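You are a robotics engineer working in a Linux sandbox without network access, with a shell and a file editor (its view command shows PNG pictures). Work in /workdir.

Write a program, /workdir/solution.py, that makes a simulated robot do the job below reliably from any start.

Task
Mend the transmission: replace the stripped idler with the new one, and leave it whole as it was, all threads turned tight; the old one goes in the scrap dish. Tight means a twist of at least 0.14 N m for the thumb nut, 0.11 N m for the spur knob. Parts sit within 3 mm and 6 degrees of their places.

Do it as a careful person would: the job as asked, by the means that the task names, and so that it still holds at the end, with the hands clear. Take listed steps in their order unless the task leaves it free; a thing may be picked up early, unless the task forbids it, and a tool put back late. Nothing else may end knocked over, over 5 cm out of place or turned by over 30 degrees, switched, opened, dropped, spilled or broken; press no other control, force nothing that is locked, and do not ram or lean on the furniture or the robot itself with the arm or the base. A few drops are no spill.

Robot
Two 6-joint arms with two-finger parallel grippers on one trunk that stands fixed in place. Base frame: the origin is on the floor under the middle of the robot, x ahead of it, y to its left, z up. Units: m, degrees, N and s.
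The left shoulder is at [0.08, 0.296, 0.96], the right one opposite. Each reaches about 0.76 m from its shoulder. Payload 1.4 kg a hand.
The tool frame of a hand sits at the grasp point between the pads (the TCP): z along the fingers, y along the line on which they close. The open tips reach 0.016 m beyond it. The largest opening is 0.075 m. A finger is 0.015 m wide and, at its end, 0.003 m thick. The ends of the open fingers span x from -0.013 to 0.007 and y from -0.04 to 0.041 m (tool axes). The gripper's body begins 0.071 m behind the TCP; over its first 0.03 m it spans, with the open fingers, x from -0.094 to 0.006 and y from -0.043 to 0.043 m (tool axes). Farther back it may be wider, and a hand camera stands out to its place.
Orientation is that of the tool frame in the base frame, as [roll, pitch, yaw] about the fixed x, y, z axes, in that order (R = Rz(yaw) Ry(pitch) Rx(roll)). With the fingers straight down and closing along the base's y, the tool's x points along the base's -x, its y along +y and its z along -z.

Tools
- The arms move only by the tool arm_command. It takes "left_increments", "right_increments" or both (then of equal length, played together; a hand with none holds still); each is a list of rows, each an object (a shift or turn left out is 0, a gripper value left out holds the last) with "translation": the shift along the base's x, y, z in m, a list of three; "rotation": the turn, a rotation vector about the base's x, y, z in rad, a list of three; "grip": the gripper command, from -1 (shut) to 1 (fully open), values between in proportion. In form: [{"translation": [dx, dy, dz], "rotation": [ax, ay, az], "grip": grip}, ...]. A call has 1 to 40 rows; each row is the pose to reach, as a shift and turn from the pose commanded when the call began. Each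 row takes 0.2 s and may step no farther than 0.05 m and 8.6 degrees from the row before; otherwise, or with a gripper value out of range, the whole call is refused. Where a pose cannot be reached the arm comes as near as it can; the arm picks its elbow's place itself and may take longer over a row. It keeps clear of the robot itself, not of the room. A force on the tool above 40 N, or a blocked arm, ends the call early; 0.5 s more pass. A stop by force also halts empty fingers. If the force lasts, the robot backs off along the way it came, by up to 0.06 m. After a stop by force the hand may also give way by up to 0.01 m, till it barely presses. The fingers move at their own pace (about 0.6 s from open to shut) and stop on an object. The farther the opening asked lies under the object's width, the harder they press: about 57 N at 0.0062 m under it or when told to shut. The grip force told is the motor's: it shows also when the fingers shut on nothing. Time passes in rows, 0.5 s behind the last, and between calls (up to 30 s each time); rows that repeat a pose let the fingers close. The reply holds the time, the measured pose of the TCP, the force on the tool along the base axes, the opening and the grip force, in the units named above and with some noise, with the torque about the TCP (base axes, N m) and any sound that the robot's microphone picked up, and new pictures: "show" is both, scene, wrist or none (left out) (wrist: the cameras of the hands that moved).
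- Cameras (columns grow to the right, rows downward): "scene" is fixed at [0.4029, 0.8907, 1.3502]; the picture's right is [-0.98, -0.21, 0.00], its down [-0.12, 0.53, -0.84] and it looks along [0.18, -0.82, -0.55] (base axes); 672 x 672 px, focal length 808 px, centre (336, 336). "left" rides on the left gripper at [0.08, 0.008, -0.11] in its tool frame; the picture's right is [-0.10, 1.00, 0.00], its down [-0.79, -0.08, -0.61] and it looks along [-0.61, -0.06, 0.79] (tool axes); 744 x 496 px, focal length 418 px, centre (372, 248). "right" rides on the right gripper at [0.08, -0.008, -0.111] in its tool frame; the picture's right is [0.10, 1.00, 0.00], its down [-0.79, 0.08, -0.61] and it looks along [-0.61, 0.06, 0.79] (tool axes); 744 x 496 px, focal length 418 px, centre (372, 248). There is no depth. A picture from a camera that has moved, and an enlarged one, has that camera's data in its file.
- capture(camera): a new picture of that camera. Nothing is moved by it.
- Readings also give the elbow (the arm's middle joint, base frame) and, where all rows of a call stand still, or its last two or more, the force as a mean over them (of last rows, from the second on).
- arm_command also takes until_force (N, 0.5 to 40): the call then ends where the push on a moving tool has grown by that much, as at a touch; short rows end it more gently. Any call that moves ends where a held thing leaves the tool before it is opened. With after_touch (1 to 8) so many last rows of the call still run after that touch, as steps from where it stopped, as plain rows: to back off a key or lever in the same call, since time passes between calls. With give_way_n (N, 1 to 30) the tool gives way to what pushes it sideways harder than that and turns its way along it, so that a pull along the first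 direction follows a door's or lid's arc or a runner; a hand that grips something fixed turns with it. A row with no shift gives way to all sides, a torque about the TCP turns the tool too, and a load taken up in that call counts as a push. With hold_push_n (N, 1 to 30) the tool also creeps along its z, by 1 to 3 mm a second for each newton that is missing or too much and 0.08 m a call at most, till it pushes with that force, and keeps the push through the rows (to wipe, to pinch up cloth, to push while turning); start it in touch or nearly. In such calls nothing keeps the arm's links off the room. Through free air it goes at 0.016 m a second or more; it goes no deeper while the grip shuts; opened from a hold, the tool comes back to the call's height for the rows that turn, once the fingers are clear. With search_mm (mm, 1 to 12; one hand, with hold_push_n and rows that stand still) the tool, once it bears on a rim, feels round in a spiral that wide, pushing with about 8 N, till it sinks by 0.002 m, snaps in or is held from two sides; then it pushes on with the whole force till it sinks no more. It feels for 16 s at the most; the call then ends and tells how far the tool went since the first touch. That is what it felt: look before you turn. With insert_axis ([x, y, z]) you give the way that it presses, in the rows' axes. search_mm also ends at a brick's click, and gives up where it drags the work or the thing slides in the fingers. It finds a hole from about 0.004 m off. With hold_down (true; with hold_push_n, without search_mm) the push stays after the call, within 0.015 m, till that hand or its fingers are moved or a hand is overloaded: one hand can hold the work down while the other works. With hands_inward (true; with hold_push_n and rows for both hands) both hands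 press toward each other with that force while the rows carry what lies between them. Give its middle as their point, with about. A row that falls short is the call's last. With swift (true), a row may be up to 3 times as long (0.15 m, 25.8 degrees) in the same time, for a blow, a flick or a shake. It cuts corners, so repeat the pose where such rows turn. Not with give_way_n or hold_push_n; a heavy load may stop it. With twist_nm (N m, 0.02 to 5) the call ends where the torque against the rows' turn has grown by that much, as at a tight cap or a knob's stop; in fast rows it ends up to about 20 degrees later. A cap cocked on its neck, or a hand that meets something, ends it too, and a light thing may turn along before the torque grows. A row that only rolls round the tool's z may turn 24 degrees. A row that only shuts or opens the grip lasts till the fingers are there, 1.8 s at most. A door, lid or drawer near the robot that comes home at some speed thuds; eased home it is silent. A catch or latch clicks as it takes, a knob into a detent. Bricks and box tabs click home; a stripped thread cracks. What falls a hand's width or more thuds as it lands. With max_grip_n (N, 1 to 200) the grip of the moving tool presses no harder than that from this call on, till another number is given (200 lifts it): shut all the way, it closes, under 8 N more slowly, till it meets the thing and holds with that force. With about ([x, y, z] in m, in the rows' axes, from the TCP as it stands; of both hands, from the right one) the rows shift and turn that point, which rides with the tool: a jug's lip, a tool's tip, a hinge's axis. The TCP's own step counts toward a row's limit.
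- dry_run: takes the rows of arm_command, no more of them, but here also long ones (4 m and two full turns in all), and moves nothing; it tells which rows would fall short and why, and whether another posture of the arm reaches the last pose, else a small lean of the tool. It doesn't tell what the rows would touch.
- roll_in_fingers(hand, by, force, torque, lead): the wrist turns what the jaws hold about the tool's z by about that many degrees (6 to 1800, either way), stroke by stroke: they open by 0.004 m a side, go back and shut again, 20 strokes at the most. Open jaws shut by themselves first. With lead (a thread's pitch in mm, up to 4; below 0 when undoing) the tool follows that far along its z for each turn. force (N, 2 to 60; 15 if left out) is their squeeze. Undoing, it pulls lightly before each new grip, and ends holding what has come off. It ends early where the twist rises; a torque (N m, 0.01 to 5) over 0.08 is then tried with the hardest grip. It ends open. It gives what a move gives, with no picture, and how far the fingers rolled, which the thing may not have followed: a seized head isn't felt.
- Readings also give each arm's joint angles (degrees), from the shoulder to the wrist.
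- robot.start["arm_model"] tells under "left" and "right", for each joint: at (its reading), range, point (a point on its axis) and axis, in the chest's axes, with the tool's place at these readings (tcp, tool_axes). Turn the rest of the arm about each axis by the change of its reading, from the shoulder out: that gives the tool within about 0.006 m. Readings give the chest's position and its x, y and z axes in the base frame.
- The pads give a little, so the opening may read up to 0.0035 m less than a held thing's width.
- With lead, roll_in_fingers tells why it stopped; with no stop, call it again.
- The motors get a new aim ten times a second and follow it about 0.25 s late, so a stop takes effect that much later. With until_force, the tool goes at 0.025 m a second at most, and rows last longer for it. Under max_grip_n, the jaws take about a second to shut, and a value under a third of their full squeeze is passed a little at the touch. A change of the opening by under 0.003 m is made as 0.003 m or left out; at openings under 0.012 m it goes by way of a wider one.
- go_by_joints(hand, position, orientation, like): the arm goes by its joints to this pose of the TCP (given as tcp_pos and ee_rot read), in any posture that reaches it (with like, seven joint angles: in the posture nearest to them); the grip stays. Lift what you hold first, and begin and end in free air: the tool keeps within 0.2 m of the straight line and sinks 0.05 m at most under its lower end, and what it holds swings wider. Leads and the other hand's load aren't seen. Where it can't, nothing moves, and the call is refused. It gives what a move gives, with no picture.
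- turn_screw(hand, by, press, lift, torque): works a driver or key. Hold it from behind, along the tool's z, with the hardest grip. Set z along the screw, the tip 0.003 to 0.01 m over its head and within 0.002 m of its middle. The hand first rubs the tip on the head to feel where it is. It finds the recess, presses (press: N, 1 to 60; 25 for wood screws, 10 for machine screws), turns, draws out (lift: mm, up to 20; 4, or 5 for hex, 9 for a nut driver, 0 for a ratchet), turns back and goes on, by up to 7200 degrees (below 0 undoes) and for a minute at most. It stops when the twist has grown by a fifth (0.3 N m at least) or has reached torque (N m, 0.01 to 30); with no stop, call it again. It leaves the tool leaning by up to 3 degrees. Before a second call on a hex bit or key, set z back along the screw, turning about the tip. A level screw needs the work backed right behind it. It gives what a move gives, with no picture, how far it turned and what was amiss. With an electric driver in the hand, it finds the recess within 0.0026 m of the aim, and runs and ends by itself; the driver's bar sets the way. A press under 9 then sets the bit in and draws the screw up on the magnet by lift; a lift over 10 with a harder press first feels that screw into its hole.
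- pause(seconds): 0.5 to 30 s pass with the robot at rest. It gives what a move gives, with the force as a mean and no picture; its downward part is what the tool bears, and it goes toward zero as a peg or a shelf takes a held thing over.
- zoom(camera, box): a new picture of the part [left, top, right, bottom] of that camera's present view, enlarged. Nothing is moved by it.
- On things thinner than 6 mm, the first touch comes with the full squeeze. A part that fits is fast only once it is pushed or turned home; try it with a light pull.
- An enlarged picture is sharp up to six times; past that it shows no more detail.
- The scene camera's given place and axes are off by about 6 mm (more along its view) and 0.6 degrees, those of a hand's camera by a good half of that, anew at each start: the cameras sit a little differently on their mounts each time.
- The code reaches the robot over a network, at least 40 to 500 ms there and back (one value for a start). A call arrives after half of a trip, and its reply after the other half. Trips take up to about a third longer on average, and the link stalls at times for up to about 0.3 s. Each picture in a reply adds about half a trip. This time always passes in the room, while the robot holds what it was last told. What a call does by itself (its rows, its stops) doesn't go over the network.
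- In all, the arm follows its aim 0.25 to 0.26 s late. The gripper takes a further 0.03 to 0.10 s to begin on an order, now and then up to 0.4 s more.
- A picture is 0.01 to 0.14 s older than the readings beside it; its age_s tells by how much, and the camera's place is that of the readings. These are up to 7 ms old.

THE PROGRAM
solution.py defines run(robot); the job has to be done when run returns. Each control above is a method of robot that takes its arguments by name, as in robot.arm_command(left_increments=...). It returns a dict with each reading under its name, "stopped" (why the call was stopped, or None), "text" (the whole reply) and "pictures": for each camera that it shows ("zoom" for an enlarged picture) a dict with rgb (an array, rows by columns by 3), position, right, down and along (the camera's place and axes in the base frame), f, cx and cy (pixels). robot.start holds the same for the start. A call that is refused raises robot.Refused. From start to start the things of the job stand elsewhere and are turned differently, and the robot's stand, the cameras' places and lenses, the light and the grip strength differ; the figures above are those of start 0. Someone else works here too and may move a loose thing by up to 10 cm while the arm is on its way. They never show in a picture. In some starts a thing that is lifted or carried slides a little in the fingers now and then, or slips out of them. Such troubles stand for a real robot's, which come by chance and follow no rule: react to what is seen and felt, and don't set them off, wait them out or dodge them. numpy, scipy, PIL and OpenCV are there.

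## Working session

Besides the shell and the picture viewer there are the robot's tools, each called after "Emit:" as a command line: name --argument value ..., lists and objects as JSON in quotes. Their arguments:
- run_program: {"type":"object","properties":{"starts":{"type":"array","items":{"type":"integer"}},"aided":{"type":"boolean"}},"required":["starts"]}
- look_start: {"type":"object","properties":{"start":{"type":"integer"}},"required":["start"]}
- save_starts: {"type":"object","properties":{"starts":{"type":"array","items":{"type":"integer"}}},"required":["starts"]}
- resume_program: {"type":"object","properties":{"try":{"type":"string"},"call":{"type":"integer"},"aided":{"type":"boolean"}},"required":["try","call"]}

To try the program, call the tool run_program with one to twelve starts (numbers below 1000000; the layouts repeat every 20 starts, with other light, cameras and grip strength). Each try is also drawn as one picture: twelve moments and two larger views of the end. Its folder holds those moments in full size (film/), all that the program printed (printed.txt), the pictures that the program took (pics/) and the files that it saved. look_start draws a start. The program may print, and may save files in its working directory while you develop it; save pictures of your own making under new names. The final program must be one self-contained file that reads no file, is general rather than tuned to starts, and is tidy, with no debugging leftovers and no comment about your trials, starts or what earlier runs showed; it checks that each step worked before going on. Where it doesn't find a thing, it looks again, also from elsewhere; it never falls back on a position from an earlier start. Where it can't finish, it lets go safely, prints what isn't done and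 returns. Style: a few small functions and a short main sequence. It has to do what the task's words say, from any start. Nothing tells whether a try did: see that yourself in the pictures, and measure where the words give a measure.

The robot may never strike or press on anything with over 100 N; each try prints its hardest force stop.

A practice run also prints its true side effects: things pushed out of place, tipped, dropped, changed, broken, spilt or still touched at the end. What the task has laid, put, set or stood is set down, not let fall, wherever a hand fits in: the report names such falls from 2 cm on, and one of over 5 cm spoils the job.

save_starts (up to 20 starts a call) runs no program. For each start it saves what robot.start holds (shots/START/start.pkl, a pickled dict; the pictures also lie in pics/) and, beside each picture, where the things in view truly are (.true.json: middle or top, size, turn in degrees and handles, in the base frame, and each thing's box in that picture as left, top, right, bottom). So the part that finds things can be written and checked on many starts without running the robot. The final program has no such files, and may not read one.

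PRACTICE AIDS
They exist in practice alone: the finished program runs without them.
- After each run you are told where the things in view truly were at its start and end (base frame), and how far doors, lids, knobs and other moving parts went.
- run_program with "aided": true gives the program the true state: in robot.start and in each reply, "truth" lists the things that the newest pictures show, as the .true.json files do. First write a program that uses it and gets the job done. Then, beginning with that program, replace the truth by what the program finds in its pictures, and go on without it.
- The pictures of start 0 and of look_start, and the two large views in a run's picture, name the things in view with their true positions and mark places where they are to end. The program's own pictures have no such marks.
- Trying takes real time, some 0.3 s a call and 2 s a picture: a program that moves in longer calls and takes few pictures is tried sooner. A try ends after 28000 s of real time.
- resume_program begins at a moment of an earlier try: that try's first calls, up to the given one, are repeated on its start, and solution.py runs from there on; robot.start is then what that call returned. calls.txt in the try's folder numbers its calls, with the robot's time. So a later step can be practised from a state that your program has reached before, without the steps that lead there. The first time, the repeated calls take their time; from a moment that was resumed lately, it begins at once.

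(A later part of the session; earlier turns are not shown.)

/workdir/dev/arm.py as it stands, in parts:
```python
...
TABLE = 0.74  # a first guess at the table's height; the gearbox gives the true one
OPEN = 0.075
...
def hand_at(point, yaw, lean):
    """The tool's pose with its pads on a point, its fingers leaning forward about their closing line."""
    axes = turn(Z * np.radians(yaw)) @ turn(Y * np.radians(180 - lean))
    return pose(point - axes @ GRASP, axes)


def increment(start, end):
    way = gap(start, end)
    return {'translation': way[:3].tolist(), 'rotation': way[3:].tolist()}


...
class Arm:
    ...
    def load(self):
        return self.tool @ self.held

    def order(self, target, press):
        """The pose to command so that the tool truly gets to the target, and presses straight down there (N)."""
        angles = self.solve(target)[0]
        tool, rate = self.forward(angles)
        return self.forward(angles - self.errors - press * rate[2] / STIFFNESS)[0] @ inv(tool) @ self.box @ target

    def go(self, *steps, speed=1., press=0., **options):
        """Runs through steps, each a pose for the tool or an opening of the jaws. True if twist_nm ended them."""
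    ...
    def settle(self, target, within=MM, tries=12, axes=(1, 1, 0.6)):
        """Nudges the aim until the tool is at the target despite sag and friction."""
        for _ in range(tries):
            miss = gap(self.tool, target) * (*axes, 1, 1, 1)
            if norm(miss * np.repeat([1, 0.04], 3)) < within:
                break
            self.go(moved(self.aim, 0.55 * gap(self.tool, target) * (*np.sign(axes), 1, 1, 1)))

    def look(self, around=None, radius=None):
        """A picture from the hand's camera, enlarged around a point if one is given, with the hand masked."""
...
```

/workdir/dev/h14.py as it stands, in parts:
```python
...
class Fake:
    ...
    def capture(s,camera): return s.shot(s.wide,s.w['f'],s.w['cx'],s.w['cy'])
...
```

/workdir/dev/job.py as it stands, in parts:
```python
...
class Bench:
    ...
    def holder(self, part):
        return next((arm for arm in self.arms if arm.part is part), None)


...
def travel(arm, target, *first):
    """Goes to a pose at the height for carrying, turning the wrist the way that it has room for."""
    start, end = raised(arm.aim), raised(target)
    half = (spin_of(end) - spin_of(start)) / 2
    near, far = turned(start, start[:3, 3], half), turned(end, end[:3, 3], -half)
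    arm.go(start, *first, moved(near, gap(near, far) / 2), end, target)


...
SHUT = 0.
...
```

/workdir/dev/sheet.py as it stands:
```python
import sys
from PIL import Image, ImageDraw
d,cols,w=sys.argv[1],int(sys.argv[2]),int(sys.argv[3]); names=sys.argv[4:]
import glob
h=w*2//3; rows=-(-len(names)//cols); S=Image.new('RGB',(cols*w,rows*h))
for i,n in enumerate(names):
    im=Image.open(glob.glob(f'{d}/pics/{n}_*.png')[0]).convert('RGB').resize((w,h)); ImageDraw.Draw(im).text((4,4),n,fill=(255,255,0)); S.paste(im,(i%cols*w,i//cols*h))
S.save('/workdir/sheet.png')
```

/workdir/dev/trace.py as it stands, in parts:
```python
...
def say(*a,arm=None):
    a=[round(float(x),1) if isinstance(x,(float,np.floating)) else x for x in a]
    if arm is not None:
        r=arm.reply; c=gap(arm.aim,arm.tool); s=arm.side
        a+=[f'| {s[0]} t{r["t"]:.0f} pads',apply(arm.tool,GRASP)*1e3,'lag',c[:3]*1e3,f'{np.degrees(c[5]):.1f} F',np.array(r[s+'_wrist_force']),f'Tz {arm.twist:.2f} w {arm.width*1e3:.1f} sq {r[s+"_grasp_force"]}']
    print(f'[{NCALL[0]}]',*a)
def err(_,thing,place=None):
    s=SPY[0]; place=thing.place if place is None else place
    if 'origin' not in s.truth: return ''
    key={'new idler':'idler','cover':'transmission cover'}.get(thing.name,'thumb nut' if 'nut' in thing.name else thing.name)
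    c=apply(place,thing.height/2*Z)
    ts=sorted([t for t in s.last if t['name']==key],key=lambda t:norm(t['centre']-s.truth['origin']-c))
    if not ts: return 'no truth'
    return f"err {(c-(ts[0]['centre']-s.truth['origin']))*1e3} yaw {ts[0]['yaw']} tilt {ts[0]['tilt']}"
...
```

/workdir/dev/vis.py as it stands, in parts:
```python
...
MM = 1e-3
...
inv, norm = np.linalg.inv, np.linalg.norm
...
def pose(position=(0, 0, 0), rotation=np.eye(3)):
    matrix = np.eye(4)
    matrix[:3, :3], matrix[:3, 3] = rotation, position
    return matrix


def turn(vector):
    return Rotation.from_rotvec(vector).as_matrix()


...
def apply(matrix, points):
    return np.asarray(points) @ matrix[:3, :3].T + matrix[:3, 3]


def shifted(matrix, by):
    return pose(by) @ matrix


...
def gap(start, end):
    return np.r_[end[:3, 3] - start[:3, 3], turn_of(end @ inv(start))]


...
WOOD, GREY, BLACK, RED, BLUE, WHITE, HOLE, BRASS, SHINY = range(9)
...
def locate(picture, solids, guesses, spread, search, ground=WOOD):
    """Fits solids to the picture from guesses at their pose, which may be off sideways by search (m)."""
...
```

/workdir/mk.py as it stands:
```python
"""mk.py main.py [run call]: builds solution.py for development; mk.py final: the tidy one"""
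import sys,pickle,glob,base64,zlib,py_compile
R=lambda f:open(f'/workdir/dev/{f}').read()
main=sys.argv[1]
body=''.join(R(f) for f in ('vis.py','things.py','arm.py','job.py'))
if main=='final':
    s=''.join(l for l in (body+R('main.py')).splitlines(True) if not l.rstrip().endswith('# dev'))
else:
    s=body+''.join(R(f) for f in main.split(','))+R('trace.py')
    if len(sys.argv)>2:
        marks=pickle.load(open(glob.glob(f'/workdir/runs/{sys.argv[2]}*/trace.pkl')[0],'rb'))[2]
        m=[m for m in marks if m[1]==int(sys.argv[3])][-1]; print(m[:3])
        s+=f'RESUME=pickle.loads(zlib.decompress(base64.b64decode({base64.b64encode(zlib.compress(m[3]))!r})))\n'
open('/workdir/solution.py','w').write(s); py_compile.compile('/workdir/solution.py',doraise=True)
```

View /workdir/sheet.png

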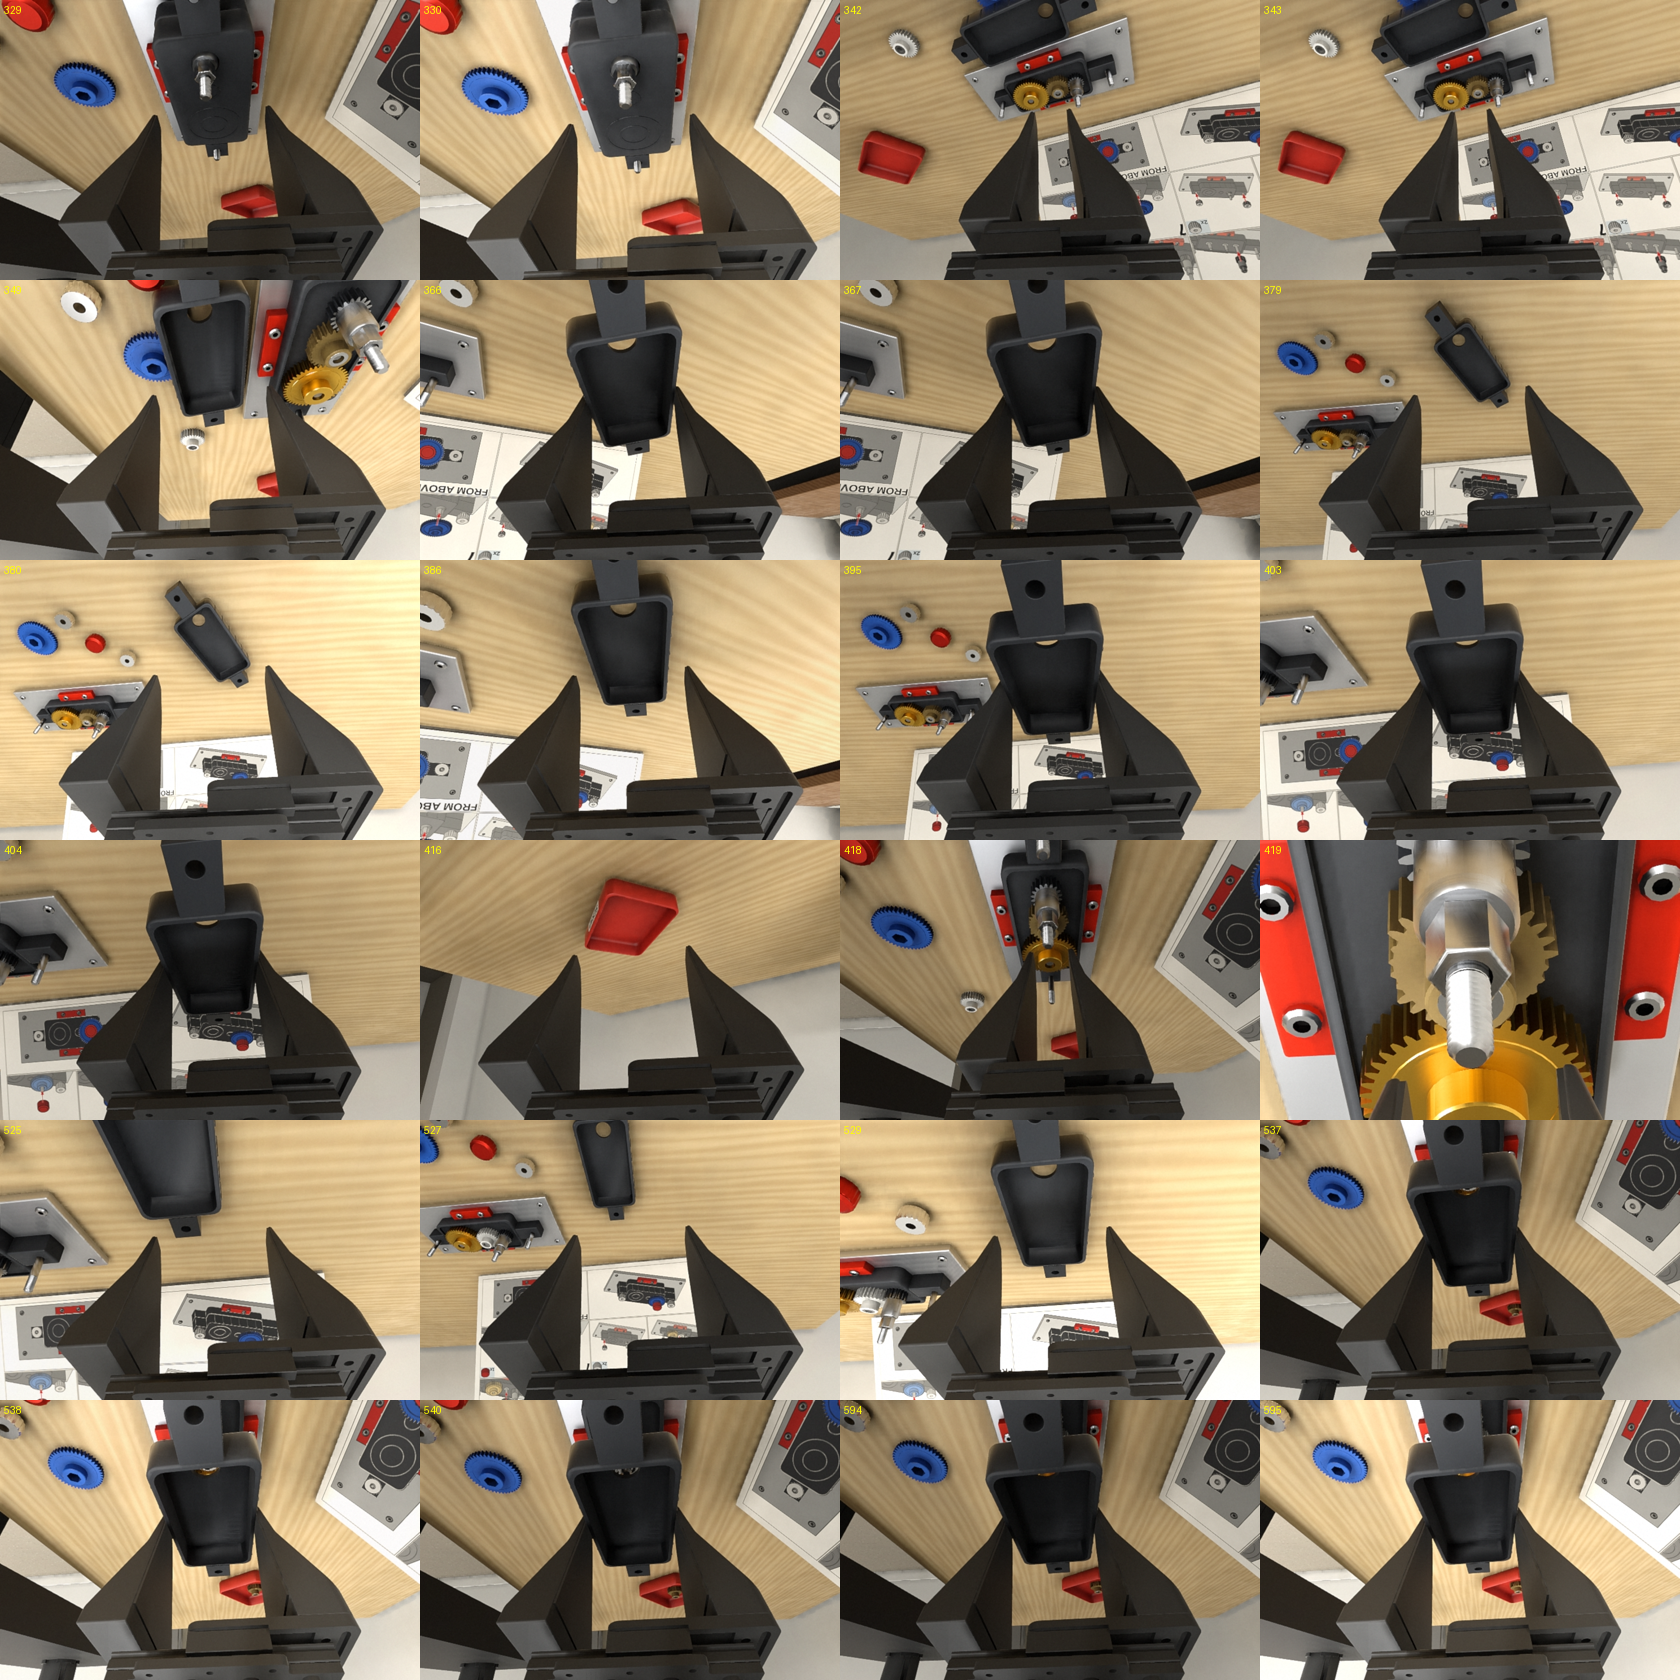

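```bash
cd /workdir; python3 dev/sheet.py runs/046_start128 4 420 315 316 340 449 450 452 460 477 480 553 554 556 558 559 566 569 570 579 582 583; awk '$4!="arm_command" && $1>385{printf "%s:%s:%s ", $1,$2,substr($4,1,3)}' runs/046_start128/calls.txt | cut -c1-1800
```

```text
400:791.1:cap 401:791.5:zoo 403:795.4:zoo 411:803.8:cap 412:804.2:zoo 414:806.1:cap 417:808.9:cap 419:810.7:cap 421:812.6:cap 423:814.4:cap 427:818.1:cap 428:818.5:zoo 430:821.8:cap 431:822.2:zoo 499:1044.7:cap 500:1045.0:zoo 502:1049.7:zoo 504:1052.1:cap 505:1052.5:zoo 506:1053.1:dry 507:1053.3:dry 508:1053.5:dry 509:1053.7:dry 510:1053.8:dry 512:1057.1:zoo 515:1064.2:cap 516:1064.6:zoo 517:1065.2:dry 518:1065.4:dry 519:1065.6:dry 520:1065.8:dry 521:1065.9:dry 524:1073.1:zoo 527:1080.2:cap 528:1080.6:zoo 529:1081.2:dry 530:1081.4:dry 531:1081.5:dry 532:1081.7:dry 533:1081.9:dry 536:1089.0:zoo 539:1096.1:cap 540:1096.5:zoo 541:1097.1:dry 542:1097.3:dry 543:1097.5:dry 544:1097.7:dry 545:1097.8:dry 548:1105.0:zoo 551:1112.0:cap 552:1112.4:zoo 553:1113.0:dry 554:1113.2:dry 555:1113.4:dry 560:1122.6:go_ 561:1123.2:dry 562:1123.4:dry 563:1123.6:dry 564:1123.8:dry 565:1124.0:dry 566:1124.1:dry 567:1124.3:dry 568:1124.5:dry 569:1124.7:dry 570:1124.8:dry 571:1125.0:dry 572:1125.3:dry 573:1125.5:dry 574:1125.7:dry 575:1125.8:dry 576:1126.0:dry 577:1126.2:dry 578:1126.4:dry 579:1126.6:dry 580:1127.0:dry 581:1127.2:dry 582:1127.3:dry 583:1127.5:dry 584:1127.7:dry 585:1127.9:dry 586:1128.0:dry 587:1128.2:dry 588:1128.4:dry 589:1128.6:dry 590:1128.7:dry 591:1128.9:dry 592:1129.1:dry 593:1129.3:dry 594:1129.4:dry 595:1129.6:dry 596:1129.9:dry 597:1130.1:dry 598:1130.3:dry 599:1130.5:dry 600:1130.7:dry 601:1130.8:dry 602:1131.0:dry 603:1131.2:dry 604:1131.4:dry 605:1131.5:dry 606:1131.7:dry 607:1131.9:dry 608:1132.1:dry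 609:1132.2:dry 610:1132.4:dry 611:1132.6:dry 612:1132.8:dry 613:1133.0:dry 614:1133.2:dry 615:1133.4:dry 616:1133.6:dry 617:1133.8:dry 618:1134.0:dry 619:1134.1:dry 620:1134.3:dry 621:1134.5:dry 622:1134.7:dry 623:1134.8:dry 626:1140.2:go_ 627:1140.8:dry 628:1140.9:dry
```

View /workdir/sheet.png

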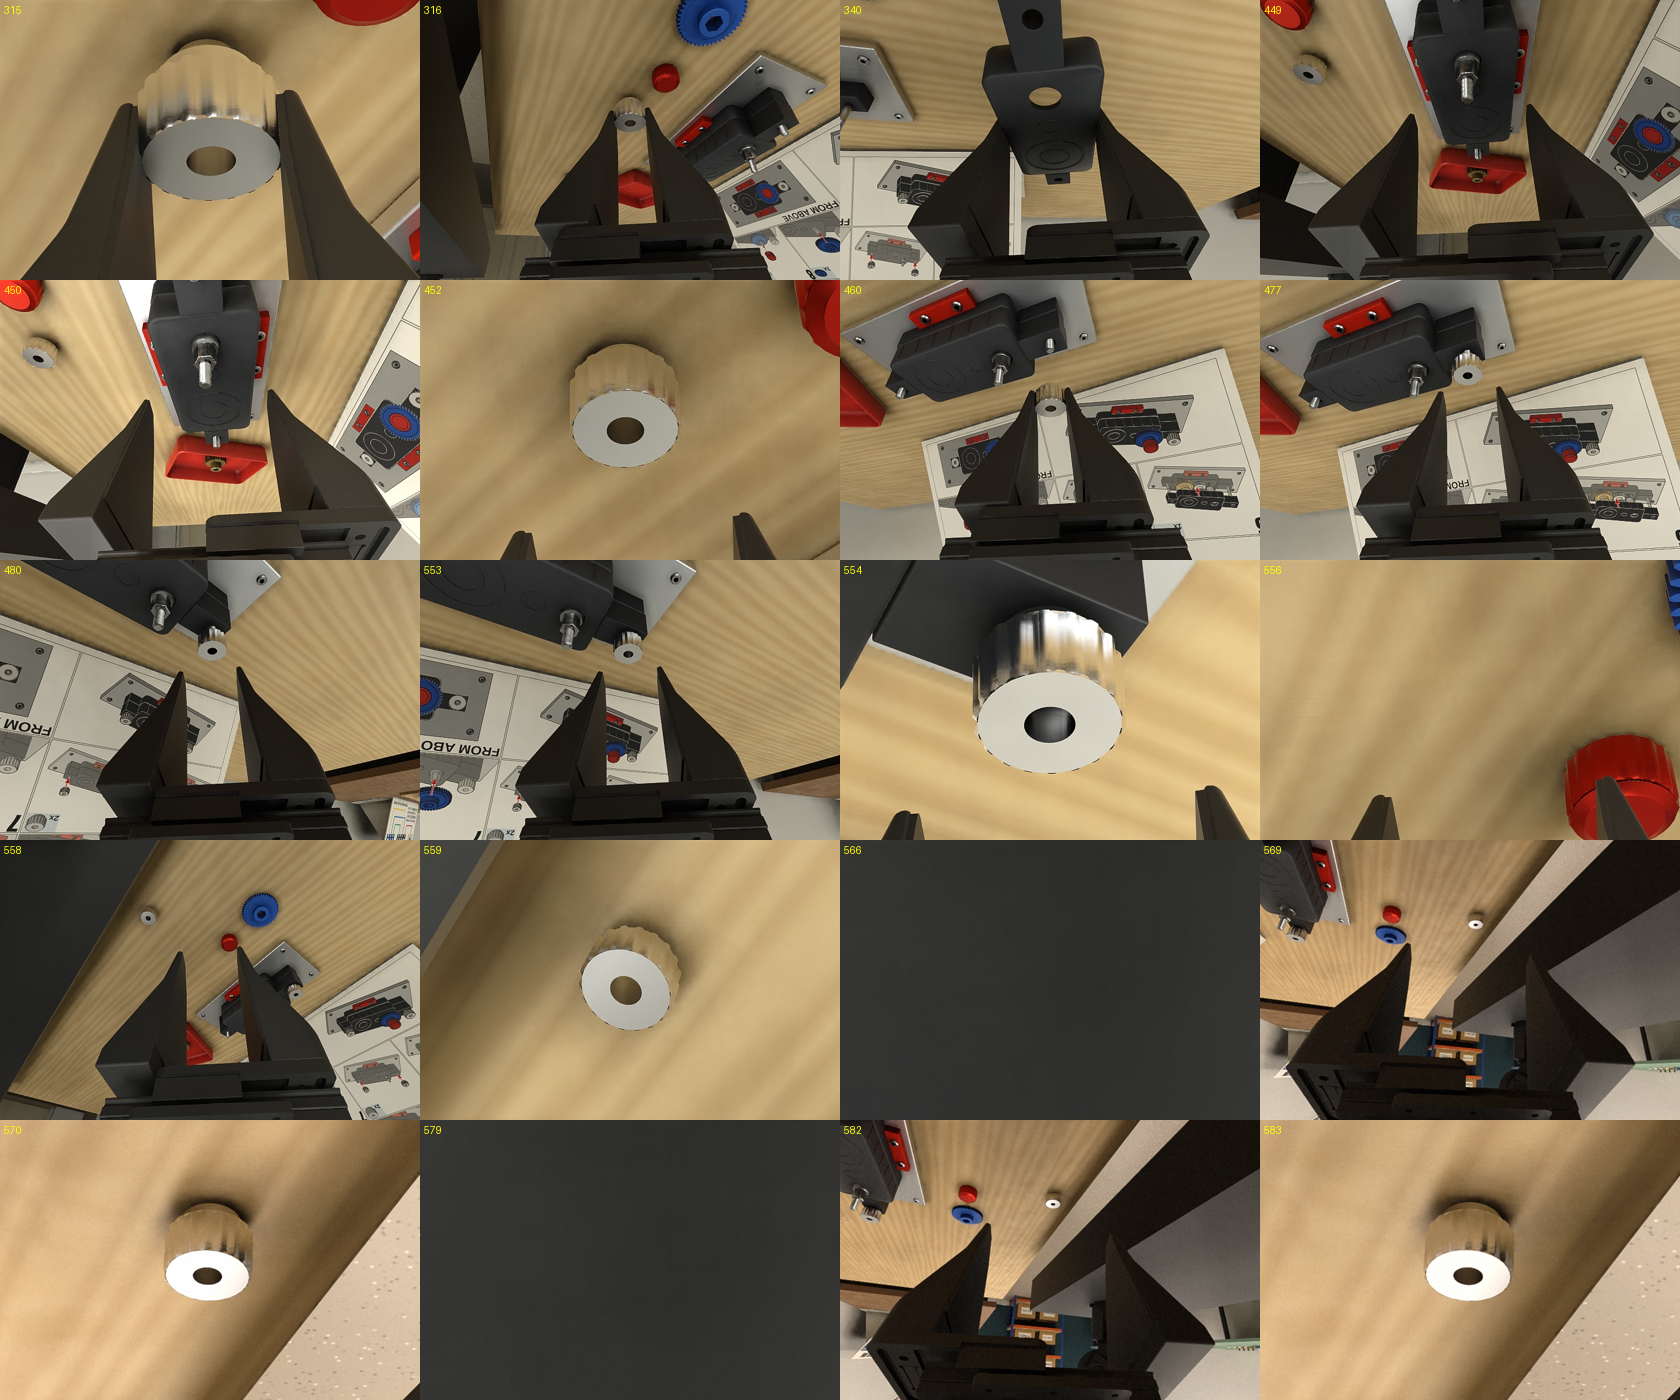

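```bash
cd /workdir; for f in runs/*/log.txt; do n=$(grep -n -m1 "left the tool\|not in the fingers" $f | cut -d: -f1); if [ -n "$n" ] && ! grep -q "def drop\|DROP" $(dirname $f)/solution.py; then echo "$f $(head -$n $f | grep -E '\] grip |== step' | tail -2 | cut -c1-40 | tr '\n' ' ') $(grep -c FAILED $f)"; fi; done; grep -l "left the tool" runs/*/printed.txt | tr '\n' ' '; ls -d runs/* | wc -l
```

```text
runs/022_start19/log.txt [24] == step 5 [40] grip spur knob | l t49 pads [-1.8 2  1
runs/022_start7/log.txt [44] grip spur knob | l t55 pads [-1.1 2 [51] grip spur knob | l t69 pads [-0.9 4  1
runs/028_start41/log.txt [306] == step 8 [313] grip cover | l t659 pads [-0.1 -0.  1
runs/028_start52/log.txt [77] grip spur knob | l t203 pads [ 0.4  [81] grip spur knob | l t215 pads [ 0.4   1
runs/019_start2/printed.txt runs/022_start19/printed.txt runs/022_start7/printed.txt runs/028_start41/printed.txt runs/028_start52/printed.txt runs/030_start109/printed.txt runs/040_start60/printed.txt runs/040_start70/printed.txt runs/040_start71/printed.txt runs/041_start71/printed.txt runs/043_start119/printed.txt runs/046_start126/printed.txt 192
```

```bash
cd /workdir; cat dev/vis.py; cat dev/drop.py
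```

```text
"""Replaces the stripped idler of the transmission and puts the transmission together again.

Shapes are given in mm; all else is in m. Poses are 4 x 4 matrices in the gearbox's frame, whose origin lies on the
table under the middle of the cover, with y toward the shaft and z up.
"""
from itertools import islice, product

import cv2
import numpy as np
from scipy.spatial.transform import Rotation

MM = 1e-3
X, Y, Z = np.eye(3)
inv, norm = np.linalg.inv, np.linalg.norm


class Mishap(Exception):
    """A step went wrong in a way that another try may mend."""


# ---------------------------------------------------------------- poses

def pose(position=(0, 0, 0), rotation=np.eye(3)):
    matrix = np.eye(4)
    matrix[:3, :3], matrix[:3, 3] = rotation, position
    return matrix


def turn(vector):
    return Rotation.from_rotvec(vector).as_matrix()


def turn_of(matrix):
    return Rotation.from_matrix(matrix[:3, :3]).as_rotvec()


def spin(degrees):
    return pose(rotation=turn(Z * np.radians(degrees)))


def spin_of(matrix):
    return np.degrees(np.arctan2(-matrix[0, 1], matrix[1, 1]))


def tilt_of(matrix):
    return np.degrees(np.arccos(np.clip(matrix[2, 2], -1, 1)))


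def levelled(matrix, height=0.):
    return pose((*matrix[:2, 3], height)) @ spin(spin_of(matrix))


def apply(matrix, points):
    return np.asarray(points) @ matrix[:3, :3].T + matrix[:3, 3]


def shifted(matrix, by):
    return pose(by) @ matrix


def turned(matrix, about, degrees):
    return pose(about) @ spin(degrees) @ pose(-about) @ matrix


def gap(start, end):
    return np.r_[end[:3, 3] - start[:3, 3], turn_of(end @ inv(start))]


def moved(matrix, by):
    return pose(matrix[:3, 3] + by[:3], turn(by[3:]) @ matrix[:3, :3])


# ---------------------------------------------------------------- shapes

WOOD, GREY, BLACK, RED, BLUE, WHITE, HOLE, BRASS, SHINY = range(9)
# lightness, red against green, yellow against blue
COLOURS = np.array([(0, .2, .55), (0, 0, 0), (-1.2, 0, 0), (-.6, 1.6, .8), (-.8, -.7, -1.1),
                    (.2, 0, .05), (-1.8, 0, 0), (-.5, .3, .9), (np.nan,) * 3])


class Prism:
    """An upright convex solid with the colours of its top and its sides. If not sharp, it only hides others."""

    def __init__(self, outline, low, high, top, side=None, sharp=True):
        self.outline, self.low, self.high = np.array(outline) * MM, low * MM, high * MM
        self.top, self.side, self.sharp = top, top if side is None else side, sharp
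        self.sides = np.roll(self.outline, -1, 0) - self.outline
        outward = self.sides[:, ::-1] * (1, -1) / norm(self.sides, axis=1)[:, None]
        self.normals = np.vstack([Z, -Z, np.c_[outward, np.zeros(len(outward))]])
        self.offsets = np.r_[self.high, -self.low, (outward * self.outline).sum(1)]

    def placed(self, place):
        outline = apply(place, np.c_[self.outline, np.zeros(len(self.outline))])[:, :2]
        return Prism(outline / MM, (self.low + place[2, 3]) / MM, (self.high + place[2, 3]) / MM,
                     self.top, self.side, self.sharp)

    def corners(self):
        return np.vstack([np.c_[self.outline, np.full(len(self.outline), z)] for z in (self.low, self.high)])

    def covers(self, points, margin):
        """Whether any of the points lies in the solid, under it or within the margin of that."""
        return np.delete(points @ self.normals.T - self.offsets < margin, 1, axis=1).all(1).any()

    def hit(self, eye, rays):
        """How far along each ray the solid is met, and the colour there."""
        rate = rays @ self.normals.T
        reach = (self.offsets - self.normals @ eye) / np.where(rate == 0, 1e-12, rate)
        entry = np.where(rate < 0, reach, -np.inf)
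        near, far = entry.max(1), np.where(rate >= 0, reach, np.inf).min(1)
        return np.where((near < far) & (near > 0), near, np.inf), np.where(entry.argmax(1) == 0, self.top, self.side)

    def edges(self, eye, spacing):
        """Points on the rims and on the upright contours, with their directions."""
        lengths = norm(self.sides, axis=1)
        ends = np.cumsum(lengths)
        along = np.linspace(0, ends[-1], max(12, int(ends[-1] / spacing)), endpoint=False) + 1e-4
        i = np.searchsorted(ends, along)
        way = self.sides[i] / lengths[i, None]
        rim = self.outline[i] + way * (along - ends[i] + lengths[i])[:, None]
        levels = (self.high, self.low) if self.high - self.low > 0.5 * MM else (self.high,)
        rows = [np.c_[rim, np.full(len(rim), z), way, np.zeros(len(rim))] for z in levels]
        facing = self.normals[2:] @ eye > self.offsets[2:]
        heights = np.arange(self.low + spacing / 2, self.high, spacing)
        rows += [[*corner, z, *Z] for corner in self.outline[facing != np.roll(facing, 1)] for z in heights]
        return np.vstack(rows)


SIGNS = ((1, 1), (-1, 1), (-1, -1), (1, -1))


def block(x, y, half_x, half_y, *rest, radius=0., **more):
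    steps = np.linspace(0, 90, 5) if radius else [45]
    return Prism([(x + sx * (half_x - radius) + radius * np.cos(a), y + sy * (half_y - radius) + radius * np.sin(a))
                  for k, (sx, sy) in enumerate(SIGNS) for a in np.radians(np.add(steps, 90 * k))], *rest, **more)


def disc(x, y, radius, *rest, sides=32, **more):
    angles = np.linspace(0, 2 * np.pi, sides, endpoint=False)
    return Prism(np.c_[x + radius * np.cos(angles), y + radius * np.sin(angles)], *rest, **more)


def mark(x, y, radius, z, colour=SHINY, sides=40):
    return disc(x, y, radius, z, z + 0.02, colour, sides=sides)


def gear(teeth, height, colour):
    flank = np.array([(-1.3, 1.03, 0), (0, 0.76, 0), (1, 0.36, 0)]) + X * teeth / 2
    tooth = np.vstack([flank * (1, -1, 1), flank[::-1]])
    return [disc(0, 0, teeth / 2 - 1.2, 0, height, colour, SHINY, sharp=False),
            *(Prism(apply(spin(360 * k / teeth), tooth)[:, :2], 0, height, colour, SHINY) for k in range(teeth))]


def cast(solids, eye, rays, ground):
    hits = [solid.hit(eye, rays) for solid in solids]
    depth, colour = np.array([h[0] for h in hits]), np.array([h[1] for h in hits])
    first = depth.argmin(0), np.arange(len(rays))
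    return depth[first], np.where(np.isfinite(depth[first]), colour[first], ground)


# ---------------------------------------------------------------- pictures

class Picture:
    def __init__(self, shot):
        self.rgb, self.f = shot['rgb'], shot['f']
        self.centre = np.array([shot['cx'], shot['cy']]) - 0.5
        axes = np.c_[shot['right'], shot['down'], shot['along']]
        self.pose = pose(shot['position'], Rotation.from_matrix(axes).as_matrix())
        smooth = cv2.GaussianBlur(self.rgb.astype(np.float32), (0, 0), 0.8)
        r, g, b = np.moveaxis(smooth / (smooth.mean(2, keepdims=True) + 20), 2, 0)
        light = np.sqrt(smooth.mean(2) / np.percentile(smooth.mean(2), 70))
        self.features = np.dstack([2.5 * light, r - g, (r + g) / 2 - b]).astype(np.float32)
        self.free = np.ones(self.rgb.shape[:2], np.uint8)

    def project(self, points):
        return self.f * points[..., :2] / np.maximum(points[..., 2:], 1e-3) + self.centre

    def rays(self, pixels):
        pixels = np.asarray(pixels, float)
        return np.concatenate([(pixels - self.centre) / self.f, np.ones_like(pixels[..., :1])], -1)

    def at_height(self, pixel, height):
        ray = self.pose[:3, :3] @ self.rays(pixel)
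        return self.pose[:3, 3] + ray * (height - self.pose[2, 3]) / min(ray[2], -1e-3)

    def sample(self, image, pixels):
        pixels = pixels.astype(np.float32)
        return cv2.remap(image, pixels[..., 0], pixels[..., 1], cv2.INTER_LINEAR, borderMode=cv2.BORDER_REPLICATE)

    def shows(self, pixels, margin=3):
        inside = ((pixels > margin) & (pixels < np.array(self.free.shape[::-1]) - margin - 1)).all(-1)
        return inside & (self.sample(self.free, pixels.reshape(1, -1, 2))[0] > 0).reshape(inside.shape)

    def hide(self, points):
        """Masks the hull of points that are given in the camera's frame."""
        hull = cv2.convexHull(np.round(self.project(points).clip(-1e4, 1e4)).astype(np.int32))
        cv2.fillConvexPoly(self.free, hull, 0)
        cv2.polylines(self.free, [hull], True, 0, int(4 + self.f / 100))

    def across(self, view, edges):
        """Where edge points appear, and the picture's direction across each."""
        at = self.project(apply(view, edges[:, :3]))
        way = self.project(apply(view, edges[:, :3] + 1e-4 * edges[:, 3:6])) - at
        return at, way[:, ::-1] * (1, -1) / (norm(way, axis=1)[:, None] + 1e-9)

    def colours(self):
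        """The colour of each pixel, judged against the wood that fills most of the picture's upper half."""
        level = np.log(cv2.GaussianBlur(self.rgb.astype(np.float32), (0, 0), 1.) + 8)
        half = len(level) // 2
        r, g, b = np.moveaxis(level - np.median(level[:half][self.free[:half] > 0], axis=0), 2, 0)
        light, red, yellow = (r + g + b) / 3, r - g, (r + g) / 2 - b
        return np.select([red > 0.45, (yellow < -0.9) & (red < -0.4), (light < -0.3) & (yellow > 0.05), light < -0.65,
                          yellow < -0.22], [RED, BLUE, BRASS, BLACK, WHITE], WOOD)


def seen_edges(picture, view, solids, ground):
    """Model edges that should show: point, direction, and the change of colour across them, if the ground is known."""
    eye = inv(view)[:3, 3]
    spacing = np.clip(5 * norm(eye) / picture.f, 0.6 * MM, 3 * MM)
    edges = np.vstack([solid.edges(eye, spacing) for solid in solids if solid.sharp])
    at, normal = picture.across(view, edges)
    keep = picture.shows(at)
    keep[keep] = cast(solids, eye, edges[keep, :3] - eye, ground)[0] > 0.997
    edges, at, normal = edges[keep], at[keep], normal[keep]
    before, after = (cast(solids, eye, picture.rays(at + s * normal) @ view[:3, :3], ground)[1] for s in (-1, 1))
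    change = np.where(ground == SHINY, np.nan, COLOURS[after] - COLOURS[before])
    return np.c_[edges, change / (norm(change, axis=1)[:, None] + 1e-9)][change.any(1)]


def edge_strength(slopes, change):
    signed = (slopes * np.nan_to_num(change)).sum(-1)
    return np.where(np.isnan(change[..., 0]), norm(slopes, axis=-1), signed)


def match(picture, view, edges, reach):
    """For each edge point the offset in pixels of the likeliest edge in the picture, and its weight."""
    at, normal = picture.across(view, edges)
    steps = np.arange(-reach - 2, reach + 3)
    line, along = at[:, None] + steps[:, None] * normal[:, None], normal[:, None, ::-1] * (1, -1)
    profile = sum(picture.sample(picture.features, line + s * along) for s in (-1.5, 0, 1.5)) / 3
    strength = edge_strength(profile[:, 2:] - profile[:, :-2], edges[:, None, 6:])
    left, mid, right = strength[:, :-2], strength[:, 1:-1], strength[:, 2:]
    merit = np.where((mid >= left) & (mid > right), mid, 0) * np.exp(-(steps[2:-2] / reach) ** 2)
    best = np.arange(len(edges)), merit.argmax(1)
    left, mid, right = left[best], mid[best], right[best]
    offset = steps[2:-2][best[1]] + np.clip((right - left) / (2 * (2 * mid - left - right) + 1e-9), -1, 1)
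    return at, normal, offset, np.clip((mid - 0.03) / 0.08, 0, 1) * (merit[best] > 0) * picture.shows(at)


def best_shift(picture, view, edges, reach):
    """Turns the camera to the shift of the picture at which the model's edges match best; gives the score too."""
    if len(edges) < 20:
        return -1, view
    at, normal = picture.across(view, edges)
    step = max(1., reach / 16)
    smooth = cv2.GaussianBlur(picture.features, (0, 0), step)
    line = np.arange(-reach, reach + 1, step)
    shifts = np.stack(np.meshgrid(line, line), -1).reshape(-1, 2)
    pick = slice(None, None, 1 + len(at) // 300)
    before, after = (picture.sample(smooth, (at + s * step * normal)[pick, None] + shifts) for s in (-1, 1))
    score = np.tanh(edge_strength(after - before, edges[pick, None, 6:]) / 0.3).mean(0)
    shift = shifts[(score - 0.03 * (norm(shifts, axis=1) / reach) ** 2).argmax()]
    old, new = picture.rays([at.mean(0), at.mean(0) + shift])
    return score.max(), pose(rotation=turn(np.cross(old, new) / norm(old) / norm(new))) @ view


def fit(picture, edges_from, guesses, pivot, spread, search):
    """The pose of a model in the camera's frame, and the share of its edges that were found.

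    spread is how far a guess may be off (m, and rad about the pivot); search is the same in pixels.
    """
    starts = [(*best_shift(picture, guess, edges_from(guess), search), guess) for guess in guesses]
    _, view, guess = max(starts, key=lambda start: start[0])
    prior = np.diag(np.repeat(spread, 3) ** -2.)
    for reach in (10, 10, 7, 5, 4, 3, 3):
        if reach in (10, 4):
            edges = edges_from(view)
        if len(edges) < 20:
            return guess, 0.
        at, normal, offset, weight = match(picture, view, edges, reach)
        points, centre = apply(view, edges[:, :3]), apply(view, pivot)
        rate = np.c_[normal, -(normal * points[:, :2]).sum(1) / points[:, 2]] * (picture.f / points[:, 2:])
        rate = np.c_[rate, np.cross(points - centre, rate)]
        drift = np.r_[centre - apply(guess, pivot), turn_of(view @ inv(guess))]
        step = np.zeros(6)
        for scale in (reach, reach / 2, reach / 3, reach / 4):
            trust = 0.1 * weight / (1 + ((offset - rate @ step) / scale) ** 2) ** 2
            step = np.linalg.solve(rate.T * trust @ rate + prior, rate.T @ (trust * offset) - prior @ drift)
        view = pose(centre + step[:3], turn(step[3:])) @ pose(-centre) @ view
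    return view, np.mean((weight > 0.3) & (abs(offset - rate @ step) < 1.5))


def locate(picture, solids, guesses, spread, search, ground=WOOD):
    """Fits solids to the picture from guesses at their pose, which may be off sideways by search (m)."""
    pivot = Z * max(solid.high for solid in solids) * 0.7
    views = [inv(picture.pose) @ guess for guess in guesses]
    view, share = fit(picture, lambda view: seen_edges(picture, view, solids, ground), views, pivot, spread,
                      search * picture.f / norm(apply(views[0], pivot)))
    trace('locate', picture=picture, solids=solids, guesses=guesses, view=view, share=share, pivot=pivot, spread=spread, search=search, ground=ground)  # dev
    return picture.pose @ view, share


def blobs(picture, colour, height, radius, on_wood=True):
    """Points of the table above which a patch of about this colour and size shows."""
    colours, seen, kernel = picture.colours(), picture.free > 0, np.ones((5, 5))
    mask = cv2.morphologyEx(((colours == colour) & seen).astype(np.uint8), cv2.MORPH_CLOSE, kernel)
    count, labels, stats, middles = cv2.connectedComponentsWithStats(mask)
    for label in range(1, count):
        point = picture.at_height(middles[label], height)
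        depth = apply(inv(picture.pose), point)[2]
        if depth < 0.6 and 0.1 < stats[label, cv2.CC_STAT_AREA] * (depth / picture.f / radius) ** 2 / np.pi < 2.5:
            ring = (cv2.dilate((labels == label).astype(np.uint8), kernel, iterations=3) > mask) & seen
            if not on_wood or 2 * np.isin(colours[ring], (WOOD, BRASS)).sum() > ring.sum():
                yield point * (1, 1, 0)


# ---- dev: lets carried things fall on purpose, to practise the recovery
import random
DROP=dict(p=0.25,n=0,rng=None,armed=None,part=None,steps=set(),most=3)
_go=Arm.go
def _dropping_go(self,*steps,speed=1.,press=0.,**options):
    d=DROP; part=self.part
    if d['rng'] is None: d['rng']=random.Random(int(abs(self.robot.start['left_tcp_pos'][0])*1e6+self.f*1e3)+NCALL[0]+SALT)
    rng=d['rng']
    if part is not d['part']:
        d['part']=part; d['armed']=rng.uniform(0.0,0.16) if part and rng.random()<d['p'] and d['n']<d['most'] and STEP[0] not in d['steps'] and not part.dropped else None
    if part and not part.fitted and d['armed'] is not None and not press and not options and all(np.ndim(s) for s in steps):
        last=self.aim
        for i,s in enumerate(steps):
            way=gap(last,s); L=norm(way[:3])*(min(apply(s,GRASP)[2],apply(last,GRASP)[2])>0.06)
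            if L>d['armed']:
                at=moved(last,way*d['armed']/L); d['armed']=None; d['n']+=1; d['steps'].add(STEP[0])
                _go(self,*steps[:i],at,speed=speed)
                say('DROP',part.name,self.load[:3,3]*1e3)
                self.part=None
                _go(self,part.width+0.006,moved(at,way*min(0.01/L,1)),self.aim,SHUT,SHUT)
                self.part=part
                self.robot.capture(camera='scene'); truths(part.name[-3:])
                raise Mishap('drop')
            d['armed']-=L; last=s
    return _go(self,*steps,speed=speed,press=press,**options)
Arm.go=_dropping_go
SALT=3
```

```bash
cd /workdir; cp -r dev bak/dev7 2>/dev/null; cat > dev/x14.py <<'E'

def attempt(bench, step, *things, tries=2, _attempt=attempt):
    return _attempt(bench, step, *things, tries=min(tries, 2))
E
python3 mk.py main.py,x14.py; python3 - <<'E'
import pickle,glob,numpy as np
f=sorted(glob.glob('/workdir/shots/*/start.pkl'))[0]; s=pickle.load(open(f,'rb')); print(f)
for k,v in s['arm_model']['left'].items(): print(k,v)
E
```

```text
/workdir/shots/0/start.pkl
at [11.91, 8.2, 0.0, 88.69, 84.17, 89.73, 11.93]
range [[-148.0, 173.0], [-88.0, 118.0], [0.0, 0.0], [2.0, 175.0], [-88.0, 88.0], [2.0, 178.0], [-118.0, 118.0]]
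point [[0.06, 0.3, -0.0409], [0.0796, 0.2958, 0.0], [0.0796, 0.2958, 0.0], [0.1164, 0.2881, 0.2613], [0.3615, 0.2364, 0.2914], [0.3988, 0.2285, 0.2167], [0.3594, 0.2367, 0.1822]]
axis [[0.0, 0.0, -1.0], [0.2064, 0.9785, 0.0], [0.0, 0.0, 0.0], [0.2064, 0.9785, 0.0], [0.2064, 0.9785, 0.0], [0.9783, -0.2064, -0.0187], [0.0193, 0.0008, 0.9998]]
slides [False, False, False, False, False, False, False]
tcp [0.3129, 0.2365, 0.052]
tool_axes [[-0.9998, -0.0004, 0.0193], [-0.0004, 1.0, -0.0008], [-0.0193, -0.0008, -0.9998]]
```

Emit:
run_program --starts '[126,128]' --aided true

```text
start 126: the program ran to its end; ended at 900 s after 429 calls; force stops 0; side effects: none; picture: runs/047_start126/film.png
truly, at the start (base frame, m): idler middle [0.305, -0.042, 0.749], turned -52.0 degrees; transmission cover middle [0.41, 0.102, 0.775], turned -90.0 degrees; spur gear middle [0.41, 0.132, 0.796], turned -90.0 degrees; thumb nut middle [0.41, 0.172, 0.793], turned -90.0 degrees; thumb nut middle [0.41, 0.032, 0.793], turned -90.0 degrees; spur knob middle [0.41, 0.132, 0.81], turned -90.0 degrees; scrap dish middle [0.469, -0.237, 0.752], turned -57.0 degrees
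truly, at the end (base frame, m): top gear middle [0.41, 0.132, 0.78], turned -88.0 degrees; output gear middle [0.41, 0.073, 0.771], turned -90.0 degrees; idler middle [0.41, 0.109, 0.771], turned -90.0 degrees; transmission cover middle [0.33, 0.227, 0.758], turned -2.0 degrees; spur gear middle [0.305, 0.091, 0.747], turned -59.0 degrees; thumb nut middle [0.29, 0.199, 0.749], turned -41.0 degrees; thumb nut middle [0.26, 0.153, 0.747], turned 166.0 degrees; spur knob middle [0.306, 0.152, 0.747], turned -29.0 degrees; stripped idler middle [0.474, -0.24, 0.753], turned -63.0 degrees; gear scrap top [0.47, -0.237, 0.744], turned -57.0 degrees; scrap dish middle [0.47, -0.237, 0.752], turned -57.0 degrees; leaflet middle [0.615, 0.226, 0.873], turned -88.0 degrees
[404] MISHAP the left arm stopped in row 4 (left hand): the held thing left the tool; the commanded 
[423] MISHAP the cover does not show from close by 
FAILED at step 11

start 128: the program ran to its end; ended at 1554 s after 721 calls; force stops 0; side effects: none; picture: runs/047_start128/film.png
truly, at the start (base frame, m): idler middle [0.283, 0.011, 0.749], turned 175.0 degrees; transmission cover middle [0.41, 0.202, 0.775], turned -90.0 degrees; spur gear middle [0.41, 0.232, 0.796], turned -90.0 degrees; thumb nut middle [0.41, 0.272, 0.793], turned -90.0 degrees; thumb nut middle [0.41, 0.132, 0.793], turned -90.0 degrees; spur knob middle [0.41, 0.232, 0.81], turned -90.0 degrees; gear scrap top [0.4, 0.007, 0.744], turned -24.0 degrees; scrap dish middle [0.4, 0.007, 0.752], turned -24.0 degrees; leaflet middle [0.627, 0.219, 0.873], turned -85.0 degrees
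truly, at the end (base frame, m): transmission cover middle [0.41, 0.202, 0.775], turned -90.0 degrees; spur gear middle [0.41, 0.232, 0.796], turned -88.0 degrees; thumb nut middle [0.41, 0.272, 0.793], turned -59.0 degrees; thumb nut middle [0.41, 0.132, 0.793], turned -179.0 degrees; spur knob middle [0.41, 0.232, 0.81], turned -145.0 degrees; stripped idler middle [0.402, 0.005, 0.753], turned -34.0 degrees; gear scrap top [0.401, 0.006, 0.744], turned -24.0 degrees; leaflet middle [0.627, 0.219, 0.873], turned -85.0 degrees
```

```bash
cd /workdir; awk -F'[][]' '$2>=385' runs/047_start126/log.txt | grep -v "^\[[0-9]*\] #" | cut -c1-260 | head -40; grep "^\[42[0-3]\] #" runs/047_start126/log.txt | tail -5; ls runs/047_start126/pics | grep png | tail -22 | tr '\n' ' '
```

```text
[385]   feel 3 0 [-0.1  7.3 28.3] [-0.1  7.3 28.3] 6.1 | l t789 pads [-0.3  7.1 46.7] lag [-0.1  1.1  1.9] -0.0 F [-2.1  1.4  1.2] Tz -0.06 w 13.7 sq 55.8
[386]   feel 4 0 [-0.2  7.4 23.4] [-0.2  7.4 23.4] 1.2 | l t790 pads [-0.3  7.2 41.8] lag [-0.3  1.4  0.1] 0.1 F [-0.6  1.1  0.8] Tz 0.00 w 13.7 sq 55.2
[387]   feel 5 0 [-0.7  6.9 22.2] [-0.7  6.9 22.2] -0.0 | l t791 pads [-0.7  6.7 40.6] lag [-0.8  1.1  3.8] -0.0 F [-4.   2.2  1.1] Tz -0.07 w 13.7 sq 55.0
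[388]   feel 6 0 [-0.4  7.1 22.1] [-0.4  7.1 22.1] -0.1 | l t792 pads [-0.4  6.9 40.5] lag [-0.8  1.3  4.9] -0.1 F [-2.8  2.   3.9] Tz -0.08 w 13.7 sq 54.4
[390]   feel 7 1 [ 0.1  8.2 22.3] [ 0.2  7.2 22.6] 0.4 | l t794 pads [ 0.3  7.  41. ] lag [-0.3  1.5  1.5] -0.3 F [3.8 0.1 5.8] Tz -0.07 w 13.7 sq 54.8
[395] height new idler 0.2 [0.2 0.2 0.4]
[395] == step 11
[395] pick cover left 20 0.1
[397] seen cover [-1.3  2.6 -0.9  0.2  1.1  0. ] err [-0.9  1.9 -0.4] yaw 0.0 tilt 0
[402] grip cover | l t808 pads [-76.5 203.   12.6] lag [ 0.9 -0.5  1.4] 0.0 F [0.2 0.4 1.9] Tz 0.00 w 54.2 sq 55.0
[403] == holding cover
[404] STOPPED stopped in row 4 (left hand): the held thing left the tool; the commanded pose is now the measured one
[404] MISHAP the left arm stopped in row 4 (left hand): the held thing left the tool; the commanded pose is now the measured one | l t810 pads [-64.4 172.7 107.5] lag [0. 0. 0.] -0.0 F [3.  0.  0.7] Tz 0.03 w 0.0 sq 38.4
[409] == recovered
[415] fits
[421] fits [-73.6 125.   19.1] 18 110; [-77.3 125.4  19.1] 18 86; [-77.7 125.6  19.8] 19 85;
[421] found cover [-79.  122.1   9.5] 87.0 18.3 err [1.4 0.4 1.4] yaw -2.0 tilt 162
[421] turn over cover left -3.0 20 20
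[423] MISHAP the cover does not show from close by | l t892 pads [-70.1 124.6  63.6] lag [ 3.4 -0.4  4.5] -0.0 F [-0.2  0.6  2.8] Tz -0.06 w 70.6 sq 0.0
[420] #62 n3 f418 share 0.41 d [-17.2 -25.3  -4. ] [-4.7  4.8 -0.7]
[421] #63 n3 f418 share 0.34 d [  2.1 -20.4  13.2] [ 1.6 -2.6  7.4]
[423] #64 n3 f418 share 0.65 d [ 1.1 -0.8 -1.5] [-7.6 -0.8  0. ]
420_left.png 421_zoom.png 425_left.png 440_left.png 444_left.png 445_zoom.png 447_zoom.png 456_left.png 457_scene.png 462_left.png 463_zoom.png 464_zoom.png 465_zoom.png 466_zoom.png 469_left.png 470_zoom.png 471_zoom.png 472_zoom.png 473_zoom.png 475_zoom.png 476_left.png 477_scene.png 
```

```bash
cd /workdir; cat dev/ed.py; cat > dev/x15.py <<'E'

MEETING = np.array([0.38, 0, TABLE + 0.24])

def facing(bench, arm):
    return inv(bench.left.box) @ pose(MEETING, turn(X * np.pi / (2 if arm is bench.right else -2)))

def hand_over(bench, part):
    giver = bench.holder(part)
    taker = next(arm for arm in bench.arms if arm is not giver)
    ready = {arm: hand_at(apply(facing(bench, arm), 0.14 * Z), 0, 20) for arm in bench.arms}
    travel(giver, ready[giver]); travel(taker, ready[taker], OPEN)
    offer = facing(bench, giver) @ hand_at(np.zeros(3), 0, giver.lean)
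    giver.go(shifted(offer, 0.05 * facing(bench, giver)[:3, 2]), offer)
    giver.settle(offer, 2 * MM)
    giver.robot.capture(camera='scene'); say('offer', giver.load[:3, 3] * 1e3, err(bench, part, giver.load), arm=giver)
    giver.look()
    frame = facing(bench, taker)
    up = frame[:3, 2]
    hand = frame @ hand_at(apply(inv(frame) @ giver.load, part.middle) - 0.033 * X, 0, 20)
    for h in (0.1, 0.06, 0.035):
        taker.go(shifted(hand, h * up)); taker.settle(shifted(hand, h * up), 2 * MM)
        p = taker.look()
        place, share = locate(p, part.solids, [giver.load], (6 * MM, 0.06), 0.02, SHINY)
        say('look', share, gap(giver.load, place) * [1e3, 1e3, 1e3, 57.3, 57.3, 57.3], arm=taker)
    print(taker.robot.dry_run(**{taker.side + '_increments': [increment(taker.command, taker.order(shifted(hand, h * up), 0)) for h in (0.02, 0.01, 0, -0.005)]})['text'])
    taker.go(shifted(taker.aim, -0.035 * up), speed=0.2); say('in', arm=taker)
    taker.look(); giver.look(); giver.robot.capture(camera='scene')
    load = giver.load
    taker.go(SHUT, max_grip_n=50); say('shut', arm=taker)
    taker.look(); giver.look(); giver.robot.capture(camera='scene')
    giver.part = None
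    giver.go(OPEN); giver.go(shifted(giver.aim, -0.06 * up), speed=0.3)
    taker.part, taker.held, taker.lean = part, inv(taker.tool) @ load, 20
    taker.go(shifted(taker.aim, 0.05 * up)); giver.go(ready[giver]); taker.go(ready[taker])
    taker.look(); giver.robot.capture(camera='scene'); say('after', err(bench, part, taker.load), arm=taker)
    raise SystemExit

def plan(bench, _plan=plan):
    return _plan(bench)[:STEP0] + [('flip', hand_over, bench.parts[4])]
STEP0 = 11
def attempt(bench, step, *things, tries=2, _attempt=attempt):
    return _attempt(bench, step, *things, tries=1)
E
sed -i 's/    raise SystemExit/    withdraw.__code__ = (lambda bench: None).__code__/' dev/x15.py
python3 mk.py main.py,x15.py 047_start126 403
```

```text
def sub(f,old,new):
    s=open(f).read(); assert s.count(old)==1,(f,old,s.count(old)); open(f,'w').write(s.replace(old,new))
def between(f,a,b,new):
    s=open(f).read(); i=s.index(a); j=s.index(b,i); open(f,'w').write(s[:i]+new+s[j:])
A,J,T,V,M='dev/arm.py','dev/job.py','dev/things.py','dev/vis.py','dev/main0.py'
('holding cover', 403, 11)
```

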